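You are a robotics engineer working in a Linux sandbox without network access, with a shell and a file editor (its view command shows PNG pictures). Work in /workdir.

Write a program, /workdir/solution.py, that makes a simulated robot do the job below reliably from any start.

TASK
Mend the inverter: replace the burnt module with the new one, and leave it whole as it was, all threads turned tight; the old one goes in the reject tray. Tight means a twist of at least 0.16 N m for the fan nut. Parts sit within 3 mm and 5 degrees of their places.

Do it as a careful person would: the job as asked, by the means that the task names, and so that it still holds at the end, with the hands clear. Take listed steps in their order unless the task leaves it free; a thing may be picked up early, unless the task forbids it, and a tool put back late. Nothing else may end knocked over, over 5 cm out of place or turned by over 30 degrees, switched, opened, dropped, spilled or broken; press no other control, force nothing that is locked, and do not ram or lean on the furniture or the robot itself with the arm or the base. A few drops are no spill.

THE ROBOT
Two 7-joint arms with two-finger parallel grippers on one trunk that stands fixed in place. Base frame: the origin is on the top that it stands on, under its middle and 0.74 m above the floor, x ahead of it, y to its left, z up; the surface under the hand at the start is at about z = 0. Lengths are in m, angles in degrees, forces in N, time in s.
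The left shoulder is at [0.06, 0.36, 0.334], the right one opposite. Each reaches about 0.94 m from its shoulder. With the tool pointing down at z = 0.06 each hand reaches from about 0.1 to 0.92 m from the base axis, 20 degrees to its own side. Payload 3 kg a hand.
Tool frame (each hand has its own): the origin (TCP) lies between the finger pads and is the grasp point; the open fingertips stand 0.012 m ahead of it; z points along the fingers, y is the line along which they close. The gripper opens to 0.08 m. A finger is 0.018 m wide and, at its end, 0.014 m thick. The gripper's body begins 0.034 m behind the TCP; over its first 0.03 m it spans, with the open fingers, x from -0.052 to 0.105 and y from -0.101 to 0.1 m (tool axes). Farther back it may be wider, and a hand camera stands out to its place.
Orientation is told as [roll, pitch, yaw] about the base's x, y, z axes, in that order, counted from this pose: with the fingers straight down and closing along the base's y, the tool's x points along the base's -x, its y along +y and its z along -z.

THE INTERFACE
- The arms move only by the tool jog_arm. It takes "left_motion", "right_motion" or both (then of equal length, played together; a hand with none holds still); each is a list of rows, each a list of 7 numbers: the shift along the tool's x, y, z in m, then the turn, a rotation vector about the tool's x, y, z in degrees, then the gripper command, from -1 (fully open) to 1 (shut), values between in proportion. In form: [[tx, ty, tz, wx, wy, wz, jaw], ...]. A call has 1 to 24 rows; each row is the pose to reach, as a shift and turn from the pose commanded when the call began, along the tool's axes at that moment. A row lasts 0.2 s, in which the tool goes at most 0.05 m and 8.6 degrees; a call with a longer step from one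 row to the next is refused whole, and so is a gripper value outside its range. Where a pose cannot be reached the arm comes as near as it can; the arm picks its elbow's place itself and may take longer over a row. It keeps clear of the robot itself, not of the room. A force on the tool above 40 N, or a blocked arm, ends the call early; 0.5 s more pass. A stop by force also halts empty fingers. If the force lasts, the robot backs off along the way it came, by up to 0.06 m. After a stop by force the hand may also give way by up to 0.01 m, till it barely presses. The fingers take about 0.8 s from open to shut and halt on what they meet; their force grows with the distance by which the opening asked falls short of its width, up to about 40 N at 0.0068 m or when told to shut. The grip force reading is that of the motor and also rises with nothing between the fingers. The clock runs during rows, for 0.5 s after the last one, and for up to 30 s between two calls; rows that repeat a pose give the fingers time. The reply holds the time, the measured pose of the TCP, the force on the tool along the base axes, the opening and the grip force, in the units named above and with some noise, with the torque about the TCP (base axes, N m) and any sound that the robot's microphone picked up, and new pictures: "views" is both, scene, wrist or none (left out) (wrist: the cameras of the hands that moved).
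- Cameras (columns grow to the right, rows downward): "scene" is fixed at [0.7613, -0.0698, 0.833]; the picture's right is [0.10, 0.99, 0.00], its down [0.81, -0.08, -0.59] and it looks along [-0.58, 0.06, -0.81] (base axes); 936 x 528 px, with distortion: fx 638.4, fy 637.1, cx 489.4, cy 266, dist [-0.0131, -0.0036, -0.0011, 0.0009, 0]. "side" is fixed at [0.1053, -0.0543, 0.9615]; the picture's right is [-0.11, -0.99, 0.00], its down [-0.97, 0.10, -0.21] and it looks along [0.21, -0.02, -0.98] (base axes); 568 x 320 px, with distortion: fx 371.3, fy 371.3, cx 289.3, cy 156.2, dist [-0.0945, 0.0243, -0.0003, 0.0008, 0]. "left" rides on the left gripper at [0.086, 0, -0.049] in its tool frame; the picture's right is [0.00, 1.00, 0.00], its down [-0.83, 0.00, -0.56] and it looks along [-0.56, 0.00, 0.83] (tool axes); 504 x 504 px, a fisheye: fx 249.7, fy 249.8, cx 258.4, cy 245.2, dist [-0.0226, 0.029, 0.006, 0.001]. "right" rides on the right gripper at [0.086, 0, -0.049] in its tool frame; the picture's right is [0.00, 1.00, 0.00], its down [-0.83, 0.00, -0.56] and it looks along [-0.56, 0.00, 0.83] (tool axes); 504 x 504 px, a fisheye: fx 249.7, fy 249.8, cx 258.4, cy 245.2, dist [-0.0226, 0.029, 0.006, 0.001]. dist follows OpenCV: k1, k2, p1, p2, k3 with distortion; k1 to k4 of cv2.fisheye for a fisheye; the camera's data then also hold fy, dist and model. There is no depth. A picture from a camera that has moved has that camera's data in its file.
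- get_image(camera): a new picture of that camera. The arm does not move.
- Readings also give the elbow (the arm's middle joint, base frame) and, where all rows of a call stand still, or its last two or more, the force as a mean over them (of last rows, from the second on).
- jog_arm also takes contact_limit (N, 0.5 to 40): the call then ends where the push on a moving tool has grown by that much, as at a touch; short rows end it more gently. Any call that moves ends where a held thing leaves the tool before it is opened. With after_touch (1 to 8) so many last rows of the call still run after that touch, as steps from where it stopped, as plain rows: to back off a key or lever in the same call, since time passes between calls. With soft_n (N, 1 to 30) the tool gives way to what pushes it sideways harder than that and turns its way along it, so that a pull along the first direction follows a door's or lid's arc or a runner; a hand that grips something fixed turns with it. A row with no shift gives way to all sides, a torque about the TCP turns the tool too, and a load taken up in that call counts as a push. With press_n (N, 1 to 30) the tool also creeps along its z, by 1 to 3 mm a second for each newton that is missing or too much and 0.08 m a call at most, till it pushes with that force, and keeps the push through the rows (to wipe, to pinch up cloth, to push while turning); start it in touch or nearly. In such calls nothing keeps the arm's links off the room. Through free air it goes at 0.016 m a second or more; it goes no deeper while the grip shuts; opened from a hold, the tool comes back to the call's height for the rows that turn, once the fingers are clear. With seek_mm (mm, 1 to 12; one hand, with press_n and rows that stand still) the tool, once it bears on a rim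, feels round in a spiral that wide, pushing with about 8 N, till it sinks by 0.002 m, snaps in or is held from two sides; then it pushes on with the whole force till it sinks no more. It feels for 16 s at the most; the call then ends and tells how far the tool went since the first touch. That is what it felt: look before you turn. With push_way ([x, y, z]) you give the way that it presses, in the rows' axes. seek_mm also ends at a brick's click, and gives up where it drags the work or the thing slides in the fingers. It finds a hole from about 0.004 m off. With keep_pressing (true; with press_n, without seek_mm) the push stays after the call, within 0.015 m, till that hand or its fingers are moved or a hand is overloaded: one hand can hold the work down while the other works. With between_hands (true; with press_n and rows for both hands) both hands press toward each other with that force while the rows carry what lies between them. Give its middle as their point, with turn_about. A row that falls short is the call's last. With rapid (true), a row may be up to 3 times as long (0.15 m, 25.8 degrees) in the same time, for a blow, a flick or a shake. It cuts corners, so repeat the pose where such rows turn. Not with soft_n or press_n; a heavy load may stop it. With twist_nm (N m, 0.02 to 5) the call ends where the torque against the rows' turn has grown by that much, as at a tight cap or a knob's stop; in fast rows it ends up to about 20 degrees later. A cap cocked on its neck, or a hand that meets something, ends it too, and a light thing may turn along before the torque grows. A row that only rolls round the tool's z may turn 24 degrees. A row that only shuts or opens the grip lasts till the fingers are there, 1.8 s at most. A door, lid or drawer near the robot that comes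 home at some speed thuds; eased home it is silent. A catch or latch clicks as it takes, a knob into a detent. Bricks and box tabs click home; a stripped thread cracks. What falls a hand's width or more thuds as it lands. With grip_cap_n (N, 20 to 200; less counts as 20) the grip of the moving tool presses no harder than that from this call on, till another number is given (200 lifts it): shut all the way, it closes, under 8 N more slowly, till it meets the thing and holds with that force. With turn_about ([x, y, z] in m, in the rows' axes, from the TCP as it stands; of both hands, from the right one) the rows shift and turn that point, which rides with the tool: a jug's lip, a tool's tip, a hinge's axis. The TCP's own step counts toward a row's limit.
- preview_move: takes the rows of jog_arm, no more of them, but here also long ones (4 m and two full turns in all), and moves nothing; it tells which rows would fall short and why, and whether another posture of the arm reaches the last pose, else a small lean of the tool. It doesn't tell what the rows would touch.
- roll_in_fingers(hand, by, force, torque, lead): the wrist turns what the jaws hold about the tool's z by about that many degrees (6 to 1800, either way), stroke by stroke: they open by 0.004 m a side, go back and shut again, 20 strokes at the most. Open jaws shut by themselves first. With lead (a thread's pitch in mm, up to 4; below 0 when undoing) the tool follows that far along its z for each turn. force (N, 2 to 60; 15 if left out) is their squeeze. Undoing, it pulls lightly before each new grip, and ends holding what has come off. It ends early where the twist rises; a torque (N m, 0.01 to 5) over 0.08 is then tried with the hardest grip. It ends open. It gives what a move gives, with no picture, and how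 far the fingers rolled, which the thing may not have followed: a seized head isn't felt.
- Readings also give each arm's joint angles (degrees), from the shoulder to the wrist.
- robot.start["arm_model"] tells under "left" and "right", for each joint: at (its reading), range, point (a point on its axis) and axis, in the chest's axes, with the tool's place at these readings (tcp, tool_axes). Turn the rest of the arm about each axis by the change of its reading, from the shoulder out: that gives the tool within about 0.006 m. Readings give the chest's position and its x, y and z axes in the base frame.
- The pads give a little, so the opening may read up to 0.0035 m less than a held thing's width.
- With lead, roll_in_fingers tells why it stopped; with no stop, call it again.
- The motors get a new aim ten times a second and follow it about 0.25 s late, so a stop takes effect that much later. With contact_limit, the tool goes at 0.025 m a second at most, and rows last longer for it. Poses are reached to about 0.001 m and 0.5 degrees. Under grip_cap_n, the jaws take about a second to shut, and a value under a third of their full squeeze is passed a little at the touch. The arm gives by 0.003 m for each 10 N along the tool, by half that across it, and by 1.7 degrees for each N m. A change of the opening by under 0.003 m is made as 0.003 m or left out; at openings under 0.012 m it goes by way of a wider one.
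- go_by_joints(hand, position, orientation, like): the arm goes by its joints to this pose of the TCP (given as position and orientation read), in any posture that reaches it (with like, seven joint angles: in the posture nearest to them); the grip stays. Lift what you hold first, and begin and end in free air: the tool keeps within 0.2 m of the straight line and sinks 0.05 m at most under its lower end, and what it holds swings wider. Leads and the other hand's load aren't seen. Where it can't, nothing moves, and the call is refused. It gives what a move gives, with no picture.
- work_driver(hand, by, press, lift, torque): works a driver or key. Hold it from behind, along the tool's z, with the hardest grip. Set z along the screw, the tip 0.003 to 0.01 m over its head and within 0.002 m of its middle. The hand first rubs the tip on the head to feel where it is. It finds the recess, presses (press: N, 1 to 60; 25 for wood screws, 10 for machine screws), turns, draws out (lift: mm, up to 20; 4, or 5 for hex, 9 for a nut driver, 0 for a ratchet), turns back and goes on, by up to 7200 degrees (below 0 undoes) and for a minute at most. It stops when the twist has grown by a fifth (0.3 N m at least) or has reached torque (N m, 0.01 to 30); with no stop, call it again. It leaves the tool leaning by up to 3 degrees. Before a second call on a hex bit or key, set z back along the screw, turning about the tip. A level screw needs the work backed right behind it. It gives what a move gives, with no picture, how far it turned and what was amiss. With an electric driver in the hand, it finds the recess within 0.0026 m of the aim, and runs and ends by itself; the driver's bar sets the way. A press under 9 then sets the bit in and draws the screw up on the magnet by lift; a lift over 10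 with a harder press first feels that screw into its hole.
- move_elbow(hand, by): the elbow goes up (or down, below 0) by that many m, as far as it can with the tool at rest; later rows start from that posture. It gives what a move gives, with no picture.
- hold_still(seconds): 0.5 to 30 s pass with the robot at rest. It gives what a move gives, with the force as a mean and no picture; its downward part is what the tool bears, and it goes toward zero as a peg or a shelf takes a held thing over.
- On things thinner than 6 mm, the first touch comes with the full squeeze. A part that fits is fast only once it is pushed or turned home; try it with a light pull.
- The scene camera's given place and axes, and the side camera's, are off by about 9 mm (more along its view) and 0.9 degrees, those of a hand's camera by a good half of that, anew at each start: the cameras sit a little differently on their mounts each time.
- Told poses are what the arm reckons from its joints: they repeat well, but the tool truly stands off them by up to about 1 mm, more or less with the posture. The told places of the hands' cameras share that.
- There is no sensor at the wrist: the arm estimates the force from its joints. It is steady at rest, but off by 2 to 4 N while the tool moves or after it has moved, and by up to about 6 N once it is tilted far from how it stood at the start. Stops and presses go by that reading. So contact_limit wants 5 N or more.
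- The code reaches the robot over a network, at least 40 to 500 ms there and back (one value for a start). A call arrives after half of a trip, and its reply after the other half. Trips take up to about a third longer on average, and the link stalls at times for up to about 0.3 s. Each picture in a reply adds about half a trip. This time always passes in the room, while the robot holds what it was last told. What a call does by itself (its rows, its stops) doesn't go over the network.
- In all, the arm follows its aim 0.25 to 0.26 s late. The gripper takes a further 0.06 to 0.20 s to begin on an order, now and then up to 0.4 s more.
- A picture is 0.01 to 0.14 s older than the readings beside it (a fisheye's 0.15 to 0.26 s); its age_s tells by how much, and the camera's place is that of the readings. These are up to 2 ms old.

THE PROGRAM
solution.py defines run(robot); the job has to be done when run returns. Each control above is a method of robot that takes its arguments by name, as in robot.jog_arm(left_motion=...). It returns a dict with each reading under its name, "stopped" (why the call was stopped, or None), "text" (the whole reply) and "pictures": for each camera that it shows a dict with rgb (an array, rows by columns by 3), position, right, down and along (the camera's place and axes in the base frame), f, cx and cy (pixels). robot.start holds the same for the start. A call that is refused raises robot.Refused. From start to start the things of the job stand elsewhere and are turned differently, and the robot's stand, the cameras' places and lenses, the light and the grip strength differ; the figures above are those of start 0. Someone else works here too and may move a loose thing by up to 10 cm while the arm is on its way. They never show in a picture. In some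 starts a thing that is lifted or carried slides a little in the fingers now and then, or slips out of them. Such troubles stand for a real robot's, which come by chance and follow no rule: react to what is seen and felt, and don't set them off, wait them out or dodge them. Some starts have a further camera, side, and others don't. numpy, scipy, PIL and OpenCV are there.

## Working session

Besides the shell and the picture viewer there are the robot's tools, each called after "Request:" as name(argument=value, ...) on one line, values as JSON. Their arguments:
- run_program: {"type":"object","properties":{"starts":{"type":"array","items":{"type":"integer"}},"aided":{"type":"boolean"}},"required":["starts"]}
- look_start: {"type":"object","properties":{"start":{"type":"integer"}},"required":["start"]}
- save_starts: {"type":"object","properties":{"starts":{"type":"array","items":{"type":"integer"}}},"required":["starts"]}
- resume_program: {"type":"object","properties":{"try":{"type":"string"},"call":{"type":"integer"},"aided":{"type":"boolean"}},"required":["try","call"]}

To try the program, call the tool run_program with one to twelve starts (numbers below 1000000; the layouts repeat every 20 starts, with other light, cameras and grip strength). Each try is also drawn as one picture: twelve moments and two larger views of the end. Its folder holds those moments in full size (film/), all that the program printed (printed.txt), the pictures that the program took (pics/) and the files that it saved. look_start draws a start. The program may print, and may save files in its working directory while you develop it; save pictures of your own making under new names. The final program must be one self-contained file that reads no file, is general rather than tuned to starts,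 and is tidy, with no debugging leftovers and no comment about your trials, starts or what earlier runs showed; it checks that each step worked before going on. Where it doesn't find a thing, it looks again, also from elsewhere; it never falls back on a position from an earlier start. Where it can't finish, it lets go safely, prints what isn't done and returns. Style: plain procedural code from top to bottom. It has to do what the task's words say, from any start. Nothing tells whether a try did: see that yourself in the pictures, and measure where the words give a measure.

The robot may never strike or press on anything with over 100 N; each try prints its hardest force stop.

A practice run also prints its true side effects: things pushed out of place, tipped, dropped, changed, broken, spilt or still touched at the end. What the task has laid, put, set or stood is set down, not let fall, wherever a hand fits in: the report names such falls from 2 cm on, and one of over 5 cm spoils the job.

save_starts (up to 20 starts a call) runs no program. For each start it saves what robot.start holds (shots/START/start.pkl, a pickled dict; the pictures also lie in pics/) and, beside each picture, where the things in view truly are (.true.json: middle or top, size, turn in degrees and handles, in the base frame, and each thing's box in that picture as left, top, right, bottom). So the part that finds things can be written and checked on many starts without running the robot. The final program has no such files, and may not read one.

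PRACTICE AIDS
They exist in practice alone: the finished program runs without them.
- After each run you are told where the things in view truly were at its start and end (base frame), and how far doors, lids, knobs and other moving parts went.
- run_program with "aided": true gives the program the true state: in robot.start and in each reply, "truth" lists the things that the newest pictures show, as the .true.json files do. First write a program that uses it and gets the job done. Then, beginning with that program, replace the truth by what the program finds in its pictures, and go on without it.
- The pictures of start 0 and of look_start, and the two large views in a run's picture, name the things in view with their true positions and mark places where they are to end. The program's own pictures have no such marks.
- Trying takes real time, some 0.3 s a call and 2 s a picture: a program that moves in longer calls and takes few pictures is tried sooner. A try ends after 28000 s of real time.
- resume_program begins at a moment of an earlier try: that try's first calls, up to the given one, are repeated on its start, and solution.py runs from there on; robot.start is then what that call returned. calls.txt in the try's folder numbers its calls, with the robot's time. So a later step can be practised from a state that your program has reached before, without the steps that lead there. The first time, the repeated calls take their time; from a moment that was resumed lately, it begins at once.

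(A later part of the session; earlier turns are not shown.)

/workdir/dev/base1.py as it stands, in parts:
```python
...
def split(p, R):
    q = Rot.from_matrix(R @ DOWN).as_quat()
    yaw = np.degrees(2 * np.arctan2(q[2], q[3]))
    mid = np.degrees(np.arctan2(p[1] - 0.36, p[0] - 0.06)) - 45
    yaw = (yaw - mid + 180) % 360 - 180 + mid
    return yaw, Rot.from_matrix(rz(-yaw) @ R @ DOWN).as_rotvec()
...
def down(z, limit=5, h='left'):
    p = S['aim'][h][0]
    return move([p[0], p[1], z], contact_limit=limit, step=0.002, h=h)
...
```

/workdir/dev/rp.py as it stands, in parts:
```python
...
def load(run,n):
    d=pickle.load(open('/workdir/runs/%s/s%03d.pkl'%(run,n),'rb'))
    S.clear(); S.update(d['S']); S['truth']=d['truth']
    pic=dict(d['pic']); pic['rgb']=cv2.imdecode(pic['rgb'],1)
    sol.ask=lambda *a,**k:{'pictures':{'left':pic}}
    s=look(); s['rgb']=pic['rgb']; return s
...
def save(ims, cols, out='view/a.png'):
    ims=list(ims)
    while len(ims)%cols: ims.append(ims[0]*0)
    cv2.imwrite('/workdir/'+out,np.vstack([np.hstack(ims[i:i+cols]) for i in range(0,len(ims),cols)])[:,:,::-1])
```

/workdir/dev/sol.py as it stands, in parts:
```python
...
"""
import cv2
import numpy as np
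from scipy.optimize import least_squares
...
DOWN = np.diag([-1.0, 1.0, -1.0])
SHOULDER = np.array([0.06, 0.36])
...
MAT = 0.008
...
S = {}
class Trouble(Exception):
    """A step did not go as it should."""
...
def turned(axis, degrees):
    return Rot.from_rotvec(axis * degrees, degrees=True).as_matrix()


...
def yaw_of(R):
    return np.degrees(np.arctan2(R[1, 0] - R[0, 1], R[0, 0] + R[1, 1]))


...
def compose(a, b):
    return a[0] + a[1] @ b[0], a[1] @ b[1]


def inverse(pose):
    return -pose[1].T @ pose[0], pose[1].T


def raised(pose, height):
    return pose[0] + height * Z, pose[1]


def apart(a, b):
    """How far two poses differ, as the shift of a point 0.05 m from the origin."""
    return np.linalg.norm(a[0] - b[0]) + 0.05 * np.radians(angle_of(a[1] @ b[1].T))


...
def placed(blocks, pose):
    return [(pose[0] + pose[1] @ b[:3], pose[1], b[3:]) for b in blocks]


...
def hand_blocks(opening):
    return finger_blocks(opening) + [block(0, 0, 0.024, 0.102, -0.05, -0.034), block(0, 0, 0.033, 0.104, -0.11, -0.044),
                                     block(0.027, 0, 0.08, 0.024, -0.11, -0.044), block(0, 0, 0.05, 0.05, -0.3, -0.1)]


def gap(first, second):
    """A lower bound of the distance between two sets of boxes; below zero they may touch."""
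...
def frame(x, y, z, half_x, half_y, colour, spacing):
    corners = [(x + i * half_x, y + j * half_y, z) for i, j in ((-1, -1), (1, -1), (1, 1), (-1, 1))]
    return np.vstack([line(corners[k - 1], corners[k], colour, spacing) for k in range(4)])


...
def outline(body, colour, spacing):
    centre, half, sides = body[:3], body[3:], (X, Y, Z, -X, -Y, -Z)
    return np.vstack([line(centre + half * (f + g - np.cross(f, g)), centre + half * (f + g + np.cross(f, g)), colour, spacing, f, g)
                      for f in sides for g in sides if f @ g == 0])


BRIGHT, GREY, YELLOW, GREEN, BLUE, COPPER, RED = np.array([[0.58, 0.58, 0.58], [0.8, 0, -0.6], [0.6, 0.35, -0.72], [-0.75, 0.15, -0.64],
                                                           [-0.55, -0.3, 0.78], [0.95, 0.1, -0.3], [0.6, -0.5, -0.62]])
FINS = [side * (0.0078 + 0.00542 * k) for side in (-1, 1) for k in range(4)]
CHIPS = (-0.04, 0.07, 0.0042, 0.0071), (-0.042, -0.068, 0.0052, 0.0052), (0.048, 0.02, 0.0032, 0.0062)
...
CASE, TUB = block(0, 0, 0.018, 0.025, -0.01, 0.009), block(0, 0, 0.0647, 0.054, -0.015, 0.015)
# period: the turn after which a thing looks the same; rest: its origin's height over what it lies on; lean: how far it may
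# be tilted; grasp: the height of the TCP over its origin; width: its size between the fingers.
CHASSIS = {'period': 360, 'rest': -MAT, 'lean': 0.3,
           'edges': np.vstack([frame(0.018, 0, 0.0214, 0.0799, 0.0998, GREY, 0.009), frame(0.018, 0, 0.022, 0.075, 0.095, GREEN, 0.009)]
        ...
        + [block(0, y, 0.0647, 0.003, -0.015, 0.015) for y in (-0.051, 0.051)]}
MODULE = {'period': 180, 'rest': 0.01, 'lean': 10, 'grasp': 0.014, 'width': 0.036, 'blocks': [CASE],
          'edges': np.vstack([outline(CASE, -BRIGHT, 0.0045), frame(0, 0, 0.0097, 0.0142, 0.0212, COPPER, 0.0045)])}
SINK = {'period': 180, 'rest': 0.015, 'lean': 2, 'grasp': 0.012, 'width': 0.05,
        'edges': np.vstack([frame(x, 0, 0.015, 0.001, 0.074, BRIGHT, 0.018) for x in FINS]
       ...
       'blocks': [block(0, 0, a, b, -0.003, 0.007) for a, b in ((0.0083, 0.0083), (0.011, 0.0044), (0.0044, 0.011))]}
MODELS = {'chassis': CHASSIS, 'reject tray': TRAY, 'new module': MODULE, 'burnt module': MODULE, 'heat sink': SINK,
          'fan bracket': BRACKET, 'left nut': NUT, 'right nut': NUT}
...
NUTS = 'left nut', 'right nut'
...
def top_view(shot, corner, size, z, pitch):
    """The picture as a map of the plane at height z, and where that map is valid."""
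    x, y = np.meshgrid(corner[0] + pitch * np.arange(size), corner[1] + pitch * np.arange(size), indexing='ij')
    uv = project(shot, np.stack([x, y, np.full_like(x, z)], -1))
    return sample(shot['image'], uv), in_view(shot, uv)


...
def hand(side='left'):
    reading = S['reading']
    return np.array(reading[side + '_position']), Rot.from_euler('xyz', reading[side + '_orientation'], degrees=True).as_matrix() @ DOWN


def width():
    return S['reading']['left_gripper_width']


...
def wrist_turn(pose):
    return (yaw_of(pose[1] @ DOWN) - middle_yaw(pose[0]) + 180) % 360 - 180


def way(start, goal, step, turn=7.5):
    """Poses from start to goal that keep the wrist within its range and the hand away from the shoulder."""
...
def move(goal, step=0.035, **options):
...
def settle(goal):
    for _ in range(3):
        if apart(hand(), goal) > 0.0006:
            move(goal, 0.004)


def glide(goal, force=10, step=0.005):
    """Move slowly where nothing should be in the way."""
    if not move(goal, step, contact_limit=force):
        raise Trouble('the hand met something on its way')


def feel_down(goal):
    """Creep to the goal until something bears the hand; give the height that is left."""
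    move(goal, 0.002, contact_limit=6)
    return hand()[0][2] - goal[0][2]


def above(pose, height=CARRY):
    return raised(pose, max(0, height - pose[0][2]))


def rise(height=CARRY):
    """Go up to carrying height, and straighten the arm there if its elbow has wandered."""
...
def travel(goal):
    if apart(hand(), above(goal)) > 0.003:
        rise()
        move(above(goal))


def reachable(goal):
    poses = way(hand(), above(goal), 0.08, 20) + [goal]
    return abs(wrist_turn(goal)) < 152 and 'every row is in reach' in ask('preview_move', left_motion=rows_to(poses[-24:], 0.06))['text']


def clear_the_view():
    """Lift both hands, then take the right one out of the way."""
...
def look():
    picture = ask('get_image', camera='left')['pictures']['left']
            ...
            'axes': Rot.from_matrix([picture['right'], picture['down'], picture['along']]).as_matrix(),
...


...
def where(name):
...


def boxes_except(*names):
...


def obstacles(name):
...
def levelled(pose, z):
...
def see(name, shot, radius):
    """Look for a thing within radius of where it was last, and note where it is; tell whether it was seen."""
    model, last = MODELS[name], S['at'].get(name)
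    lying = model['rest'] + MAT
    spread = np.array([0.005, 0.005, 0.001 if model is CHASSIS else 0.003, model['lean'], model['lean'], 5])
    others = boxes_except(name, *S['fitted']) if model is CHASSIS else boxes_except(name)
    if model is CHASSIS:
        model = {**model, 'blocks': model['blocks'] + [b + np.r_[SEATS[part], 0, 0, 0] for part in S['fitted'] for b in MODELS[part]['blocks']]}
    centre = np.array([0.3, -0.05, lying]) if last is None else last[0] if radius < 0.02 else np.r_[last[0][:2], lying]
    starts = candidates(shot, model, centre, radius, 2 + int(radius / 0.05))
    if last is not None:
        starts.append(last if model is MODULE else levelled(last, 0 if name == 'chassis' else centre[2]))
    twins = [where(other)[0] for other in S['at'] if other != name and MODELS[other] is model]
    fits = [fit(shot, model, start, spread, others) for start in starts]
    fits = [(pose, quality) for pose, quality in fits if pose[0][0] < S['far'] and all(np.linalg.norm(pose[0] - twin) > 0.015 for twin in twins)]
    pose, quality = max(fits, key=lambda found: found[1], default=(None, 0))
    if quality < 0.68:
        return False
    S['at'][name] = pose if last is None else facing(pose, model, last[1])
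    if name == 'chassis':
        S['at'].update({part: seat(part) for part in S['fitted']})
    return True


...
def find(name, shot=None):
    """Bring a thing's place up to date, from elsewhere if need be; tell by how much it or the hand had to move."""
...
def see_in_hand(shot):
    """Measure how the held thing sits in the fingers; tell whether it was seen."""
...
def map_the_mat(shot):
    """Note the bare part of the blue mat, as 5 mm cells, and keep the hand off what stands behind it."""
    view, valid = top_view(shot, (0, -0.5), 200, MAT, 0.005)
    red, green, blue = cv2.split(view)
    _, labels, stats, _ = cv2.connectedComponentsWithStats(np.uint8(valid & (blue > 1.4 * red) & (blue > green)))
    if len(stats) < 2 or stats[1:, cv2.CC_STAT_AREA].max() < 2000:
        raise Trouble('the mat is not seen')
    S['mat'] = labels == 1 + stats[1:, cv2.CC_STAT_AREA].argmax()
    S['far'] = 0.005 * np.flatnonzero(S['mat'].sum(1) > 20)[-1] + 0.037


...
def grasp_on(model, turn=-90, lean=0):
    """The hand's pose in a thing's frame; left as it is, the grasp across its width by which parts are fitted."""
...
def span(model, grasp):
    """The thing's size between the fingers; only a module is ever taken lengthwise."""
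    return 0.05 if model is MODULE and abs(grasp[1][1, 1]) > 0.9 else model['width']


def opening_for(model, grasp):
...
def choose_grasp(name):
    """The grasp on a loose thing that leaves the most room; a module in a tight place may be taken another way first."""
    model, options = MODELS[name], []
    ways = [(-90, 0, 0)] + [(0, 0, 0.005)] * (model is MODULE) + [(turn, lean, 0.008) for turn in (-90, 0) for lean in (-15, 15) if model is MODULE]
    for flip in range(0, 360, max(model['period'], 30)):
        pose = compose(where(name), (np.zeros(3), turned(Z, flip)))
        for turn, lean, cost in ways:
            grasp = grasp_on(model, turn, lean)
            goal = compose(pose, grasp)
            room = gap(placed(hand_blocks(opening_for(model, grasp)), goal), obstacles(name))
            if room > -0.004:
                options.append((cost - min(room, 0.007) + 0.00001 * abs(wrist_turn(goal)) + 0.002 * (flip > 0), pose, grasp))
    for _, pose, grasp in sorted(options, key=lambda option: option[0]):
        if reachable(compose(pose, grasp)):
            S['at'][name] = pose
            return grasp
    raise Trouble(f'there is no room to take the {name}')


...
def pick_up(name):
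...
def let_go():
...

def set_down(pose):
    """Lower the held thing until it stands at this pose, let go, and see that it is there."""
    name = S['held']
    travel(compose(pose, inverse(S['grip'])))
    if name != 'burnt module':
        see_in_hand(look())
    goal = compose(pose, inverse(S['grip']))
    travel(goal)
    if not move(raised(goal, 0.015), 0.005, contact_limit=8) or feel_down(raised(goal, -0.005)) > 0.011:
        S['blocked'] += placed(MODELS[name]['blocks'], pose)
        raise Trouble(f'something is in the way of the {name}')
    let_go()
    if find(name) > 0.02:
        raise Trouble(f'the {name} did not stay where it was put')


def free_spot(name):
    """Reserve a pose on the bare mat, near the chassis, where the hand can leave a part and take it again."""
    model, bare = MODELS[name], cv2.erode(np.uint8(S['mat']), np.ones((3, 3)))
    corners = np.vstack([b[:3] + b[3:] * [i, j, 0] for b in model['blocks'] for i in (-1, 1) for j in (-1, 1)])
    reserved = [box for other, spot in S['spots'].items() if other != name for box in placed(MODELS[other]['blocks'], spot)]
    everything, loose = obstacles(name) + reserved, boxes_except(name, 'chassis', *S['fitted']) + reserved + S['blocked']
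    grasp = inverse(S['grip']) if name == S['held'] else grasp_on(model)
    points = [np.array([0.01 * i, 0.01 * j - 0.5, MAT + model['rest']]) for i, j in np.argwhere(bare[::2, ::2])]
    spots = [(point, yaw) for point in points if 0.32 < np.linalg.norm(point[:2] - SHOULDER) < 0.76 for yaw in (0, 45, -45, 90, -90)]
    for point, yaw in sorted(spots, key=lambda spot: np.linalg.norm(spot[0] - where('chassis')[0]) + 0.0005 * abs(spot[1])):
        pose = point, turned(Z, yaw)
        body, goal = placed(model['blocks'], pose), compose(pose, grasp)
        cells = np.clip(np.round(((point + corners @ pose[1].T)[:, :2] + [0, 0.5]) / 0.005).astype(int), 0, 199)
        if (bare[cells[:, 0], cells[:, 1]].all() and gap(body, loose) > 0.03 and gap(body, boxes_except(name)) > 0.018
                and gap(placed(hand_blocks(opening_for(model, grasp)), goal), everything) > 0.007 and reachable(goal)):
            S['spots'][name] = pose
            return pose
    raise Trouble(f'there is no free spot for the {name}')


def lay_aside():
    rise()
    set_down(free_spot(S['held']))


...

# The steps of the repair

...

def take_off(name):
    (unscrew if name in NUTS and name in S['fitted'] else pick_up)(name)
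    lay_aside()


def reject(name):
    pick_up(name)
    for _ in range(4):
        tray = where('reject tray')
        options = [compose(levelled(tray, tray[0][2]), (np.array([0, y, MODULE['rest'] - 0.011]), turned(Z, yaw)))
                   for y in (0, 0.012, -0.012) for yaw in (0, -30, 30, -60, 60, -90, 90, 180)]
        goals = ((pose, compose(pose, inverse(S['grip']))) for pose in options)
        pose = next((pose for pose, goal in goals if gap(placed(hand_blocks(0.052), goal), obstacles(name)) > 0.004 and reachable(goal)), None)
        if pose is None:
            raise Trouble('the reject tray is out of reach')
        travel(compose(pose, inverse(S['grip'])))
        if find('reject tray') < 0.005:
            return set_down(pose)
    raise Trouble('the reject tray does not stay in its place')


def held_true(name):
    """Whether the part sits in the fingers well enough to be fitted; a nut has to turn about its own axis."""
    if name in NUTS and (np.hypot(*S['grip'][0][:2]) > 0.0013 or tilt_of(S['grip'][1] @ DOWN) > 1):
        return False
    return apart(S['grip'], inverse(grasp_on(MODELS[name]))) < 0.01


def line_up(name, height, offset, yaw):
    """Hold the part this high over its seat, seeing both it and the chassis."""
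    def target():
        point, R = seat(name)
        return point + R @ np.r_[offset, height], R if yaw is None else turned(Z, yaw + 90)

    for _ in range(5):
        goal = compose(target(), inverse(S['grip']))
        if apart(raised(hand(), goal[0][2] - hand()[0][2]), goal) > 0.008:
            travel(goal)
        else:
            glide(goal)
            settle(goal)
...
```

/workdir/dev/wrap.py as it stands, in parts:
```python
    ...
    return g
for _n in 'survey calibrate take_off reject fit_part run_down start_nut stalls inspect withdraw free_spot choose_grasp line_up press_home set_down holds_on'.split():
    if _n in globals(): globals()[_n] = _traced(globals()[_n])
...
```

View /workdir/view/a.png

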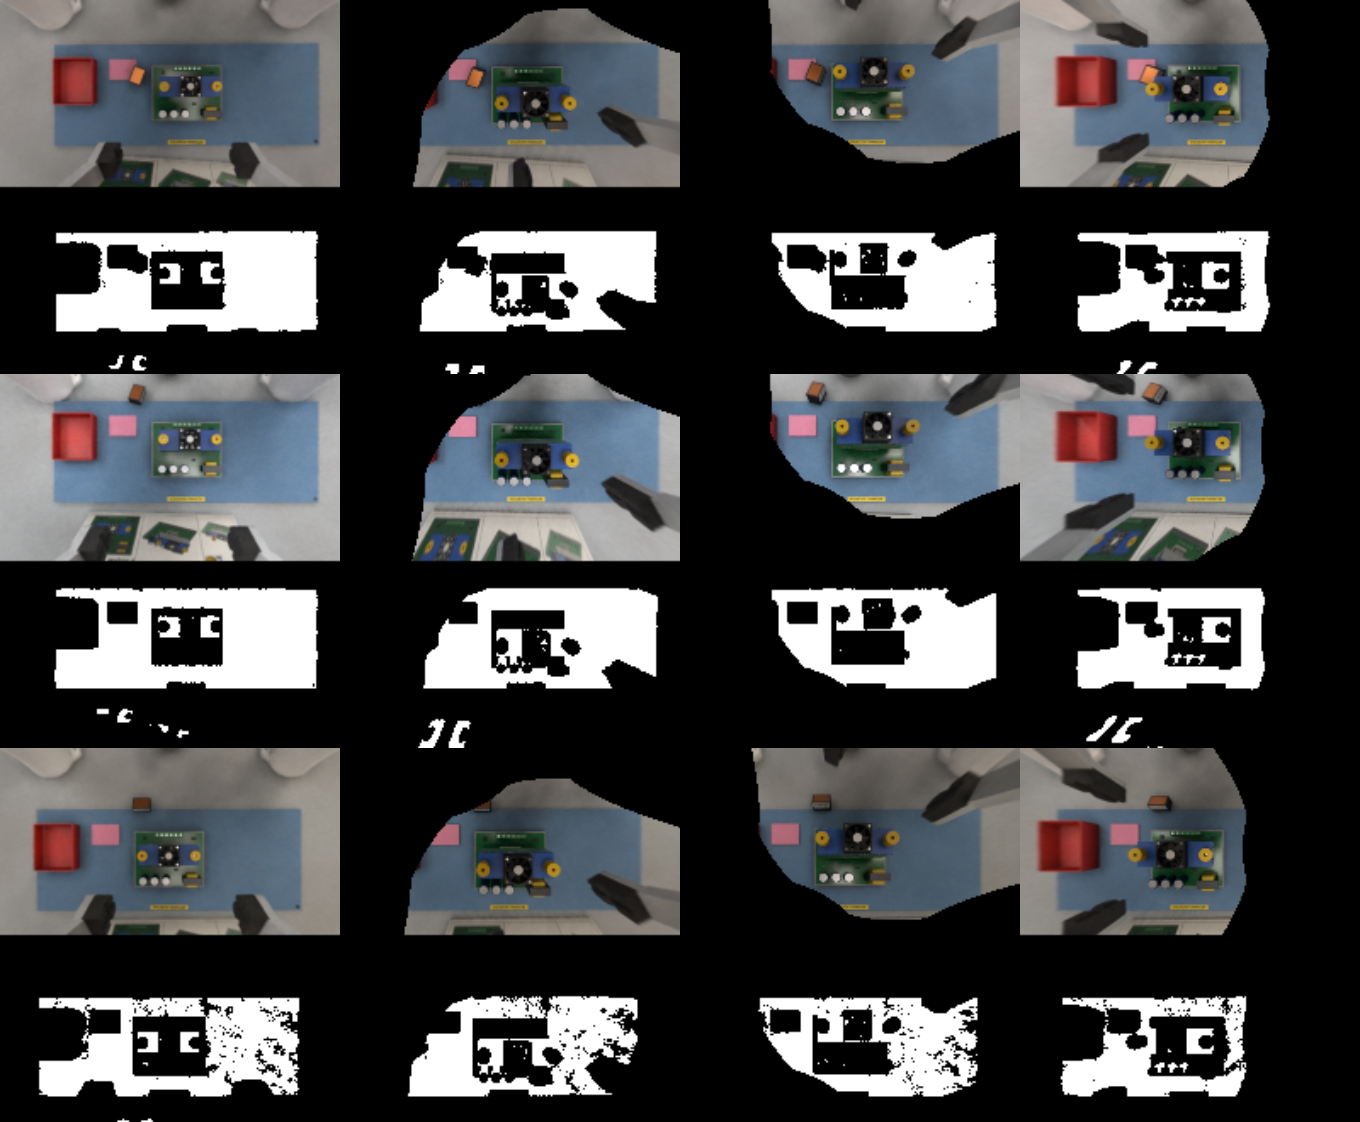

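```bash
cd /workdir && sed -n 20,75p runs/021_start1/log.txt | cut -c1-190; sed -n 20,50p runs/021_start1/calls.txt | cut -c1-200
```

```text
  see reject tray 0.4 True [1.0, 1.0, 1.0, 1.0] [336.5, -372.6, 21.1] y-0.1 t0.9 err [-0.5, -2.6, -1.9] yaw 0.0 tilt 0 0.6s
  see new module 0.4 True [0.99, 0.99, 0.99, 0.97] [250.9, -41.3, 19.7] y9.7 t2.2 err [-0.1, -0.3, 1.7] yaw 190.0 tilt 0 0.6s
>> free_spot ['heat sink']
  preview ['every row is in reach']
<< free_spot [350.0, 140.0, 23.0] y0.0 t0.0
>> free_spot ['fan bracket']
  preview ['every row is in reach']
<< free_spot [420.0, -250.0, 17.0] y45.0 t0.0
>> free_spot ['left nut']
  preview ['every row is in reach']
<< free_spot [260.0, -180.0, 15.0] y0.0 t0.0
>> free_spot ['right nut']
  preview ['every row is in reach']
<< free_spot [260.0, 40.0, 15.0] y45.0 t0.0
>> take_off ['left nut']
20 t37 jog n21 [354.0, 7.5, 140.0] [0.1, -0.3, 124.5] F[2.3, 0.4, 0.4] T0.07 w34.6 0.2 [41,5,9,145,-2,30,-184] 
  shot 6
  see chassis 0.016 True [0.93, 0.92, 0.92] [353.8, -55.2, 0.1] y0.1 t0.1 err [-0.1, -0.2, 0.1] yaw 0.0 tilt 0 0.3s
  see left nut 0.008 True [1.0, 1.0, 0.23] [353.7, 7.0, 84.8] y0.0 t0.1 err [-0.3, 0.0, -0.2] yaw 0.0 tilt 0 0.0s
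22 t39 jog n5 [353.8, 6.8, 122.5] [-0.2, 0.1, 124.7] F[1.5, 2.3, -0.3] T-0.01 w34.6 0.1 [41,8,9,146,-3,26,-183] 
  shot 7
  see chassis 0.016 True [0.92, 0.92, 0.92] [353.8, -55.0, 0.2] y0.0 t0.1 err [-0.1, 0.0, 0.1] yaw 0.0 tilt 0 0.3s
  see left nut 0.008 True [0.98, 0.98, 0.19] [353.9, 7.1, 85.1] y0.0 t0.1 err [-0.1, 0.1, 0.1] yaw 0.0 tilt 0 0.0s
24 t41 jog n4 [353.8, 6.6, 113.2] [-0.2, 0.1, 124.7] F[3.4, 0.8, 0.4] T0.06 w34.6 0.1 [41,10,9,145,-4,25,-182] 
25 t44 jog n12 [354.1, 6.8, 91.9] [0.1, -0.3, 124.7] F[2.9, 1.2, 0.1] T0.05 w34.6 0.2 [41,13,8,145,-5,23,-182] 
26 t45 jog n1 [354.1, 7.1, 91.8] [0.6, -0.1, 125.0] F[1.6, -2.2, 1.0] T0.09 w22.7 31.0 [40,13,9,145,-4,22,-182] 
27 t48 jog n12 [354.0, 7.1, 92.7] [0.0, 0.3, 45.1] F[1.4, -0.8, 1.3] T0.1 w22.7 31.1 [90,16,-36,144,24,24,78] 
28 t49 jog n1 [354.1, 7.2, 92.6] [0.0, 0.3, 45.0] F[1.3, 0.9, 0.6] T0.09 w34.7 0.1 [90,16,-36,144,24,24,78] 
29 t52 jog n12 [354.0, 7.3, 92.6] [0.4, -0.1, 124.5] F[3.5, 0.9, 0.2] T0.05 w34.7 0.1 [40,13,9,145,-4,22,-182] 
30 t53 jog n1 [354.0, 7.3, 92.5] [0.4, -0.2, 124.8] F[2.7, 0.7, 0.7] T0.04 w21.8 31.1 [40,13,9,145,-4,23,-182] 
31 t56 jog n12 [354.3, 7.3, 93.5] [0.1, 0.2, 45.2] F[1.3, 2.8, 0.2] T-0.03 w21.8 30.8 [90,16,-36,144,24,24,78] 
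32 t58 jog n1 [354.3, 7.3, 93.5] [0.1, 0.2, 45.1] F[2.9, 0.9, 0.7] T-0.01 w34.6 0.1 [90,16,-36,144,24,24,78] 
33 t60 jog n12 [354.0, 7.4, 93.3] [0.2, -0.1, 124.5] F[2.2, 0.7, 0.1] T0.14 w34.6 0.1 [41,13,8,145,-4,22,-182] 
34 t62 jog n1 [353.8, 7.4, 93.3] [0.4, -0.1, 125.1] F[0.6, -0.6, 0.4] T0.03 w22.6 30.9 [41,13,8,145,-4,22,-182] 
35 t65 jog n12 [354.2, 7.3, 94.2] [-0.1, 0.3, 45.0] F[1.4, 1.4, 0.5] T0.02 w22.2 31.4 [90,16,-36,144,24,24,78] 
36 t66 jog n1 [354.2, 7.3, 94.1] [-0.1, 0.3, 44.9] F[2.0, 1.6, -0.7] T-0.04 w34.2 0.1 [90,16,-36,144,24,24,78] 
37 t69 jog n12 [353.5, 6.9, 94.1] [0.0, -0.1, 124.3] F[2.6, 1.3, -0.5] T0.08 w34.2 0.0 [40,13,9,145,-5,23,-182] 
38 t70 jog n1 [353.8, 7.1, 94.1] [0.1, -0.2, 125.2] F[2.4, 2.7, -0.3] T0.04 w23.0 31.5 [40,13,9,145,-5,23,-181] 
39 t73 jog n12 [354.0, 7.0, 94.8] [-0.1, 0.5, 45.0] F[2.2, 0.3, -0.5] T0.16 w23.0 30.7 [90,16,-36,144,24,24,78] 
40 t74 jog n1 [354.0, 6.9, 94.7] [0.1, 0.0, 44.9] F[2.8, 0.9, -1.0] T0.13 w33.9 0.1 [90,16,-36,144,23,25,79] 
41 t77 jog n12 [353.8, 7.3, 94.4] [0.2, -0.1, 124.4] F[1.4, 1.1, 0.4] T0.05 w33.9 0.0 [39,13,10,145,-5,23,-182] 
42 t78 jog n1 [353.6, 7.4, 94.5] [0.3, 0.0, 124.8] F[1.0, -0.3, 0.6] T0.06 w23.0 30.9 [39,13,10,145,-5,22,-182] 
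43 t81 jog n12 [354.3, 7.2, 95.3] [0.1, 0.2, 44.9] F[1.8, 0.7, 0.8] T0.06 w23.0 31.1 [89,16,-35,144,22,25,79] 
44 t82 jog n1 [354.3, 7.3, 95.2] [0.1, 0.2, 45.0] F[1.4, 0.8, 0.2] T0.09 w33.9 0.0 [89,16,-35,144,22,25,79] 
45 t85 jog n12 [354.0, 7.0, 95.3] [0.1, -0.2, 124.7] F[1.4, 0.7, -0.4] T0.09 w33.9 0.1 [39,12,10,145,-6,23,-181] 
46 t87 jog n1 [353.8, 7.1, 95.6] [0.1, -0.2, 125.0] F[1.6, 0.0, 0.0] T0.06 w22.2 31.0 [39,12,10,145,-6,23,-181] 
47 t90 jog n12 [353.7, 7.2, 96.1] [-0.1, 0.3, 45.0] F[0.0, 1.3, 2.4] T0.05 w22.1 30.5 [88,15,-34,144,22,24,79] 
>> holds_on []
48 t90 jog n1 [353.7, 7.3, 96.1] [-0.1, 0.3, 44.7] F[2.5, -0.9, -5.9] T0.06 w22.1 31.2 [88,15,-34,144,22,24,79] 
49 t91 jog n1 [353.8, 7.3, 96.1] [-0.1, 0.3, 44.7] F[1.0, 1.2, 0.3] T0.06 w22.1 31.5 [88,15,-34,144,22,24,79] 
<< holds_on True
50 t92 jog n1 [353.9, 6.8, 95.0] [-0.1, 0.3, 44.7] F[2.0, 0.3, 0.9] T0.11 w34.1 0.1 [88,15,-34,144,22,24,79] 
51 t95 jog n12 [353.5, 7.1, 95.7] [0.2, -0.1, 124.3] F[2.7, 0.8, 0.1] T0.05 w34.1 0.0 [41,12,8,145,-4,23,-183] 
52 t96 jog n1 [353.6, 7.0, 95.9] [0.2, -0.2, 125.1] F[1.7, 0.7, 0.2] T0.09 w21.9 30.8 [41,12,8,145,-4,23,-182] 
53 t99 jog n12 [354.1, 7.1, 96.6] [0.0, 0.1, 45.0] F[2.4, 0.9, 0.5] T-0.01 w21.8 30.9 [89,15,-35,144,22,24,80] 
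>> holds_on []
20 36.9 s jog_arm
21 37.0 s get_image
22 39.0 s jog_arm
23 39.2 s get_image
24 41.0 s jog_arm
25 44.0 s jog_arm
26 45.3 s jog_arm
27 48.3 s jog_arm
28 49.3 s jog_arm
29 52.4 s jog_arm
30 53.4 s jog_arm
31 56.4 s jog_arm
32 57.5 s jog_arm
33 60.5 s jog_arm
34 61.7 s jog_arm
35 64.7 s jog_arm
36 65.8 s jog_arm
37 68.8 s jog_arm
38 69.8 s jog_arm
39 72.9 s jog_arm
40 73.9 s jog_arm
41 76.9 s jog_arm
42 78.2 s jog_arm
43 81.3 s jog_arm
44 82.3 s jog_arm
45 85.3 s jog_arm
46 86.6 s jog_arm
47 89.6 s jog_arm
48 90.5 s jog_arm
49 91.3 s jog_arm
50 92.3 s jog_arm
```

```bash
cd /workdir && cp dev/sol.py dev/sol_021.py && cat dev/sol.py > solution.py && cat >> solution.py <<'EOF'

def run(robot):
    S.update(robot=robot, reading=robot.start, opening=0.08)
    clear_the_view()
    travel((np.array([0.254, -0.055, 0.14]), turned(Z, -90) @ DOWN))
    for x, y in ((0.237, -0.37), (0.262, -0.37), (0.262, -0.358), (0.2, -0.37), (0.237, -0.42)):
        for lean in (0, 20, -20):
            out = ''
            for yaw in range(-270, 31, 30):
                goal = np.array([x, y, 0.036]), turned(Z, yaw) @ turned(Y, lean) @ DOWN
                out += 'Y' if reachable(goal) else '.'
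            print(x, y, lean, out)
EOF
```

```text
(no output)
```

Request:
run_program(starts=[17], aided=true)

```text
start 17: the program ran to its end; ended at 46 s after 163 calls; force stops 0; side effects: none; picture: runs/022_start17/film.png
truly, at the start (base frame, m): finned heat sink middle [0.254, -0.055, 0.06], turned -90.0 degrees; fan bracket middle [0.254, -0.055, 0.084], turned -90.0 degrees; new module middle [0.13, -0.222, 0.018], turned -23.0 degrees; fan nut middle [0.254, 0.007, 0.085], turned -90.0 degrees; fan nut middle [0.254, -0.117, 0.085], turned -90.0 degrees; burnt module middle [0.254, -0.055, 0.035], turned -90.0 degrees; reject tray top [0.237, -0.37, 0.012], turned -90.0 degrees; inverter leaflet middle [0.561, -0.023, 0.133], turned -94.0 degrees; reject tray middle [0.237, -0.37, 0.023], turned -90.0 degrees; inverter chassis middle [0.272, -0.055, 0.047], turned -90.0 degrees
truly, at the end (base frame, m): finned heat sink middle [0.254, -0.055, 0.06], turned -90.0 degrees; fan bracket middle [0.254, -0.055, 0.084], turned -90.0 degrees; new module middle [0.13, -0.222, 0.018], turned -23.0 degrees; fan nut middle [0.254, 0.007, 0.085], turned -90.0 degrees; fan nut middle [0.254, -0.117, 0.085], turned -90.0 degrees; burnt module middle [0.254, -0.055, 0.035], turned -90.0 degrees; reject tray top [0.237, -0.37, 0.012], turned -90.0 degrees; inverter chassis middle [0.272, -0.055, 0.047], turned -90.0 degrees; repair kit board middle [0.277, -0.055, 0.006], turned -90.0 degrees; inverter leaflet middle [0.561, -0.023, 0.133], turned -94.0 degrees; reject tray middle [0.237, -0.37, 0.023], turned -90.0 degrees
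0.237 -0.37 0 ...........
0.237 -0.37 20 ........Y.Y
0.237 -0.37 -20 ..YYY......
0.262 -0.37 0 .YYYYY.YY..
0.262 -0.37 20 .........YY
0.262 -0.37 -20 ...YYY.....
0.262 -0.358 0 .YYYYY.YY..
0.262 -0.358 20 ........YYY
0.262 -0.358 -20 ..YYYY.....
0.2 -0.37 0 ...........
0.2 -0.37 20 ...........
0.2 -0.37 -20 ...YY......
0.237 -0.42 0 ...........
0.237 -0.42 20 ...........
0.237 -0.42 -20 ....Y......
```

```bash
cd /workdir && cat > /tmp/ed.py <<'EOF'
import re
p='/workdir/dev/sol.py'; s=open(p).read()
def rep(a,b,n=1):
    global s
    assert s.count(a)>=1, a
    assert n==0 or s.count(a)==n, (s.count(a),a)
    s=s.replace(a,b)
rep("""MODULE = {'period': 180, 'rest': 0.01, 'lean': 10, 'grasp': 0.014, 'width': 0.036, 'blocks': [CASE],
          'edges': np.vstack([outline(CASE, -BRIGHT, 0.0045), frame(0, 0, 0.0097, 0.0142, 0.0212, COPPER, 0.0045)])}
""","""MODULE = {'period': 180, 'rest': 0.01, 'lean': 10, 'grasp': 0.014, 'width': 0.036, 'length': 0.05, 'blocks': [CASE],
          'edges': np.vstack([outline(CASE, -BRIGHT, 0.0045), frame(0, 0, 0.0097, 0.0142, 0.0212, COPPER, 0.0045)])}
BURNT = {**MODULE, 'edges': np.vstack([outline(CASE, SOOT, 0.0045), frame(0, 0, 0.0097, 0.0142, 0.0212, GREY, 0.0045)])}
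""")
rep("""BRIGHT, GREY, YELLOW, GREEN, BLUE, COPPER, RED = np.array([[0.58, 0.58, 0.58], [0.8, 0, -0.6], [0.6, 0.35, -0.72], [-0.75, 0.15, -0.64],
                                                           [-0.55, -0.3, 0.78], [0.95, 0.1, -0.3], [0.6, -0.5, -0.62]])
""","""BRIGHT, GREY, YELLOW, GREEN = np.array([[0.58, 0.58, 0.58], [0.8, 0, -0.6], [0.6, 0.35, -0.72], [-0.75, 0.15, -0.64]])
BLUE, COPPER, RED, SOOT = np.array([[-0.55, -0.3, 0.78], [0.95, 0.1, -0.3], [0.6, -0.5, -0.62], [-0.95, -0.2, -0.2]])
""")
rep("'burnt module': MODULE,","'burnt module': BURNT,")
rep("size between the fingers.\nCHASSIS","size between the fingers; length: the same\n# for a thing that may also be taken the long way.\nCHASSIS")
rep("starts.append(last if model is MODULE else","starts.append(last if 'module' in name else")
rep("if other != name and MODELS[other] is model]","if other != name and MODELS[other]['blocks'] is model['blocks']]")
rep('''    """Note the bare part of the blue mat, as 5 mm cells, and keep the hand off what stands behind it."""
    view, valid = top_view(shot, (0, -0.5), 200, MAT, 0.005)
    red, green, blue = cv2.split(view)
    _, labels, stats, _ = cv2.connectedComponentsWithStats(np.uint8(valid & (blue > 1.4 * red) & (blue > green)))
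    if len(stats) < 2 or stats[1:, cv2.CC_STAT_AREA].max() < 2000:
        raise Trouble('the mat is not seen')
    S['mat'] = labels == 1 + stats[1:, cv2.CC_STAT_AREA].argmax()
    S['far'] = 0.005 * np.flatnonzero(S['mat'].sum(1) > 20)[-1] + 0.037
''','''    """Note the blue mat, less the pink pad, as 5 mm cells, and keep the hand off what stands behind it."""
    view, valid = top_view(shot, (0, -0.5), 200, MAT, 0.005)
    red, green, blue = cv2.split(view + 1)
    bluish, reddish = (valid & (ratio > 1.25 * np.median(ratio[valid])) for ratio in (blue / red, red / green))
    _, labels, stats, _ = cv2.connectedComponentsWithStats(np.uint8(bluish))
    if len(stats) < 2 or stats[1:, cv2.CC_STAT_AREA].max() < 2000:
        raise Trouble('the mat is not seen')
    mat = np.uint8(labels == 1 + stats[1:, cv2.CC_STAT_AREA].argmax())
    S['far'] = 0.005 * np.flatnonzero(mat.sum(1) > 20)[-1] + 0.035
    S['mat'] = cv2.erode(cv2.fillConvexPoly(mat, cv2.convexHull(cv2.findNonZero(mat)), 1) & ~reddish, np.ones((3, 3)))
''')
rep('''    """The thing's size between the fingers; only a module is ever taken lengthwise."""
    return 0.05 if model is MODULE and abs(grasp[1][1, 1]) > 0.9 else model['width']
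''','''    """The thing's size between the fingers."""
    return model['length'] if 'length' in model and abs(grasp[1][1, 1]) > 0.9 else model['width']
''')
rep('''    ways = [(-90, 0, 0)] + [(0, 0, 0.005)] * (model is MODULE) + [(turn, lean, 0.008) for turn in (-90, 0) for lean in (-15, 15) if model is MODULE]
''','''    ways = [(-90, 0, 0)]
    if 'length' in model:
        ways += [(0, 0, 0.005)] + [(turn, lean, 0.008) for turn in (-90, 0) for lean in (-15, 15)]
''')
a=s.index('def set_down(pose):'); b=s.index('# The steps of the repair')
s=s[:a]+'''def set_down(pose):
    """Lower the held thing until it stands at this pose, let go, and see that it is there."""
    name, goal = S['held'], compose(pose, inverse(S['grip']))
    travel(goal)
    if not move(raised(goal, 0.015), 0.005, contact_limit=8) or feel_down(raised(goal, -0.005)) > 0.011:
        S['blocked'] += placed(MODELS[name]['blocks'], pose)
        raise Trouble(f'something is in the way of the {name}')
    let_go()
    if find(name) > 0.02:
        raise Trouble(f'the {name} did not stay where it was put')


def free_spot(name):
    """Reserve a pose on the mat, near the chassis, where the hand can leave a part and take it again."""
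    model = MODELS[name]
    corners = np.vstack([b[:3] + b[3:] * [i, j, 0] for b in model['blocks'] for i in (-1, 0, 1) for j in (-1, 0, 1)])
    reserved = [box for other, spot in S['spots'].items() if other != name for box in placed(MODELS[other]['blocks'], spot)]
    everything, loose = obstacles(name) + reserved, boxes_except(name, 'chassis', *S['fitted']) + reserved + S['blocked']
    grasp = inverse(S['grip']) if name == S['held'] else grasp_on(model)
    points = [np.array([0.01 * i, 0.01 * j - 0.5, MAT + model['rest']]) for i, j in np.argwhere(S['mat'][::2, ::2])]
    spots = [(point, yaw) for point in points if 0.32 < np.linalg.norm(point[:2] - SHOULDER) < 0.76 for yaw in (0, 45, -45, 90, -90)]
    spots.sort(key=lambda spot: np.linalg.norm(spot[0] - where('chassis')[0]) + 0.0005 * abs(spot[1]))
    poses = [(point, turned(Z, yaw)) for point, yaw in spots]
    kept = [(S['spots'][name], 0.7)] if name in S['spots'] else []
    for pose, room in kept + [(pose, room) for room in (1, 0.4) for pose in poses]:
        body, goal = placed(model['blocks'], pose), compose(pose, grasp)
        cells = np.clip(np.round(((pose[0] + corners @ pose[1].T)[:, :2] + [0, 0.5]) / 0.005).astype(int), 0, 199)
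        if (S['mat'][cells[:, 0], cells[:, 1]].all() and gap(body, loose) > 0.03 * room and gap(body, boxes_except(name)) > 0.018 * room
                and gap(placed(hand_blocks(opening_for(model, grasp)), goal), everything) > 0.008 * room and reachable(goal)):
            S['spots'][name] = pose
            return pose
    raise Trouble(f'there is no free spot for the {name}')


def lay_aside():
    """Take the held thing to a free spot, see that nothing has come there meanwhile, and set it down."""
    name = S['held']
    rise()
    spot = free_spot(name)
    for _ in range(4):
        travel(compose(spot, inverse(S['grip'])))
        shot = look()
        see_in_hand(shot)
        for other in sorted(set(S['at']) - S['fitted'] - {name, 'chassis'}):
            if np.linalg.norm(where(other)[0] - spot[0]) < 0.2:
                see(other, shot, 0.14)
        planned, spot = spot, free_spot(name)
        if apart(planned, spot) < 0.02:
            break
    set_down(spot)


def withdraw():
    """After a mishap: lay aside what is still held, or else open the fingers and go up."""
    if S['held'] and width() > 0.01:
        glide(above(hand()), 20)
        lay_aside()
    else:
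        let_go()


def put_down_here():
    """As the last resort: lower what is held until it bears on something, and let go."""
    if S['held']:
        move(raised(hand(), MAT - hand()[0][2]), 0.003, contact_limit=6)
    let_go()


'''+s[b:]
a=s.index('def take_off(name):'); b=s.index('def held_true(name):')
s=s[:a]+'''def take_off(name):
    if name not in S['fitted']:
        find(name)
        if where(name)[0][2] < MAT + MODELS[name]['rest'] + 0.005:
            return
    (unscrew if name in NUTS and name in S['fitted'] else pick_up)(name)
    lay_aside()


def place_in_tray(name):
    """A pose in the tray, level if it can be, that leaves room for the fingers and that the arm can reach."""
    tray, options = levelled(where('reject tray'), MAT + 0.004 + MODULE['rest']), []
    for x, y, yaw, lean in product((0, 0.025, -0.025), (0, 0.01, -0.01), range(-180, 180, 30), (0, 20, -20)):
        pose = compose(tray, (np.array([x, y, 0.0004 * abs(lean)]), turned(Z, yaw) @ turned(X, lean)))
        goal = compose(pose, inverse(S['grip']))
        room = gap(placed(hand_blocks(width() + 0.014), goal) + placed([CASE], pose), obstacles(name))
        if room > 0.001:
            options.append((0.1 * np.hypot(x, y) + 0.001 * abs(lean) + 0.00001 * abs(wrist_turn(goal)) - min(room, 0.006), pose, goal))
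    for _, pose, goal in sorted(options, key=lambda option: option[0]):
        if reachable(goal):
            return pose
    raise Trouble('the reject tray is out of reach')


def in_tray(name):
    return np.all(np.abs(compose(inverse(where('reject tray')), where(name))[0]) < [0.05, 0.04, 0.012])


def reject(name):
    if name not in S['fitted']:
        find(name)
        if in_tray(name):
            return
    pick_up(name)
    for _ in range(4):
        pose = place_in_tray(name)
        travel(compose(pose, inverse(S['grip'])))
        shot = look()
        see_in_hand(shot)
        if find('reject tray', shot) < 0.005:
            return set_down(pose)
    raise Trouble('the reject tray does not stay in its place')


'''+s[b:]
rep("import cv2\n","from itertools import product\n\nimport cv2\n")
rep('''        for _ in range(3):
            try:
                withdraw()
''','''        for remedy in (withdraw, withdraw, put_down_here):
            try:
                remedy()
''')
open(p,'w').write(s)
EOF
python3 /tmp/ed.py && cat > /tmp/a.py <<'EOF'
import sys; sys.path.insert(0,'/workdir/dev')
from rp import *
ims=[]
for st in (0,1,2,10,16,17):
    run='021_start%d'%st
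    load(run,6); S0=dict(S); s=load(run,1); S.update(S0); S['spots']={}
    map_the_mat(s); out=[]; t0=time.time()
    for name in ('heat sink','fan bracket',*NUTS):
        try: p=free_spot(name); out.append('%s %d'%((p[0]-where('chassis')[0])[:2].round(2),yaw_of(p[1]).round()))
        except Trouble as e: out.append('NONE')
    print(st,out,round(S['far']-where('chassis')[0][0],3),'%.1fs'%(time.time()-t0))
    v,ok=top_view(s,(0,-.5),200,MAT,.005); v=(v*(0.6+0.4*S['mat'][...,None])).astype(np.uint8)[:120]; v=cv2.resize(v,None,fx=3,fy=3)
    for n,p in S['spots'].items():
        for c,R,h in placed(MODELS[n]['blocks'],p):
            q=np.array([c+R@(h*[i,j,0]) for i,j in ((-1,-1),(1,-1),(1,1),(-1,1))]); cv2.polylines(v,[np.int32(np.c_[q[:,1]+.5,q[:,0]]/.005*3+1)],True,(255,255,0))
    ims.append(v)
save(ims,2)
EOF
python3 /tmp/a.py
```

```text
0 ['[0.06 0.19] 0', '[ 0.1 -0.2] 45', '[-0.09  0.  ] 90', '[-0.09 -0.07] 90'] 0.206 2.3s
1 ['[-0.   0.2] 0', '[ 0.1  -0.16] -45', '[-0.09 -0.12] 0', '[-0.09  0.13] 0'] 0.206 2.4s
2 ['[0.1  0.16] 45', '[ 0.07 -0.17] 90', '[-0.1  -0.22] 0', '[ 0.1  -0.25] -45'] 0.207 3.4s
10 ['[0.1  0.17] 45', '[ 0.07 -0.19] 45', '[-0.09 -0.12] 0', '[-0.1  -0.18] 0'] 0.205 2.9s
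16 ['[-0.    0.19] 0', '[ 0.08 -0.17] 90', '[-0.09  0.  ] 90', '[0.09 0.13] 0'] 0.206 2.6s
17 ['[0.05 0.2 ] 0', '[ 0.07 -0.19] 45', '[-0.09 -0.02] 90', '[-0.09 -0.09] 90'] 0.206 3.2s
```

View /workdir/view/a.png

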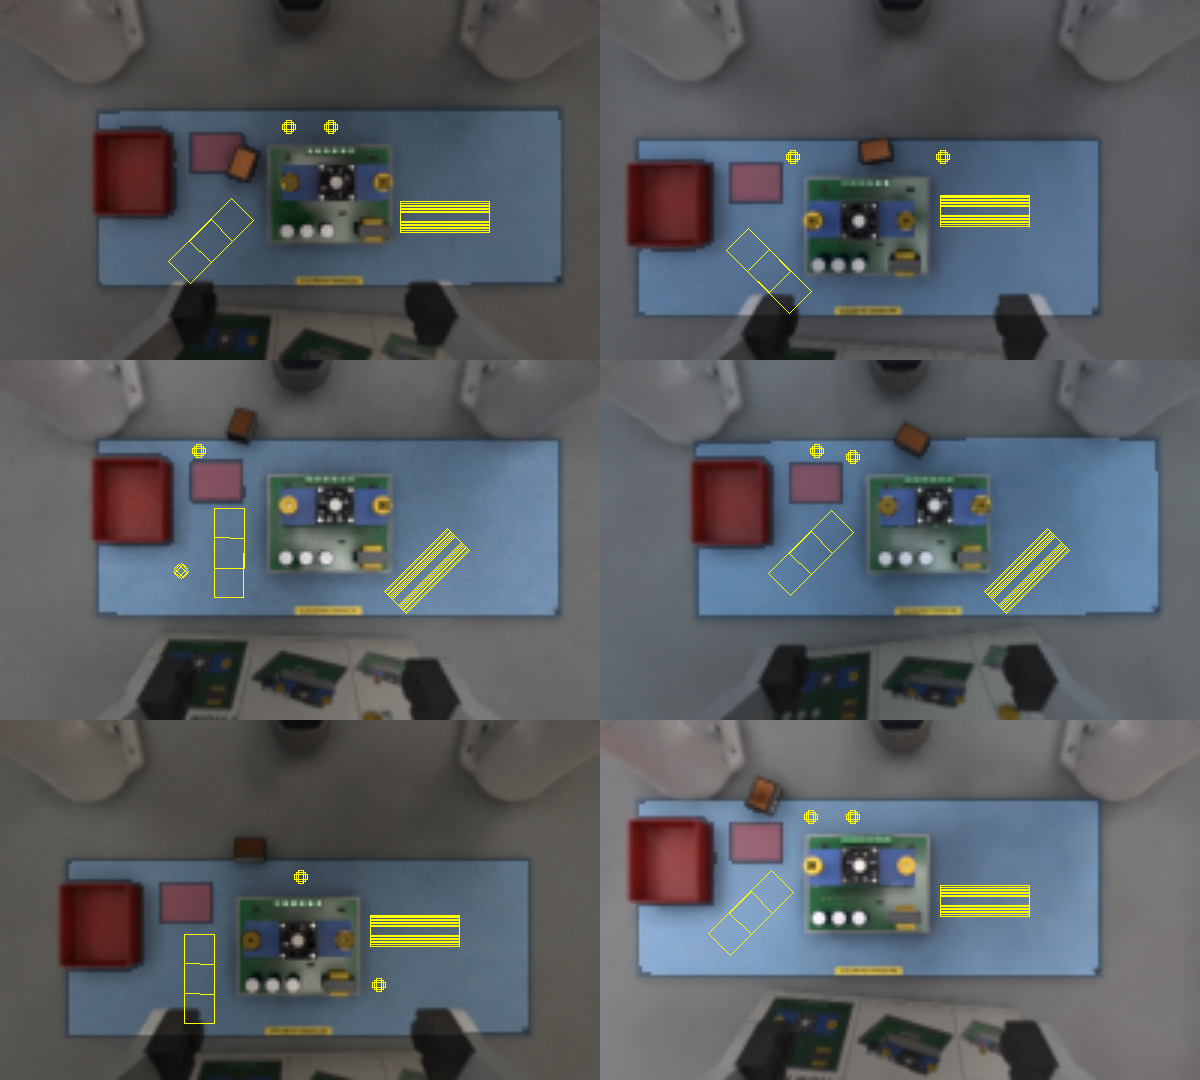

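```bash
cd /workdir && sed -i "s/set_down holds_on'/set_down holds_on place_in_tray check_seated lay_aside put_down_here'/" dev/wrap.py && cat dev/sol.py dev/wrap.py > solution.py && python3 -c "import solution" && rm -f log.txt
```

```text
(no output)
```

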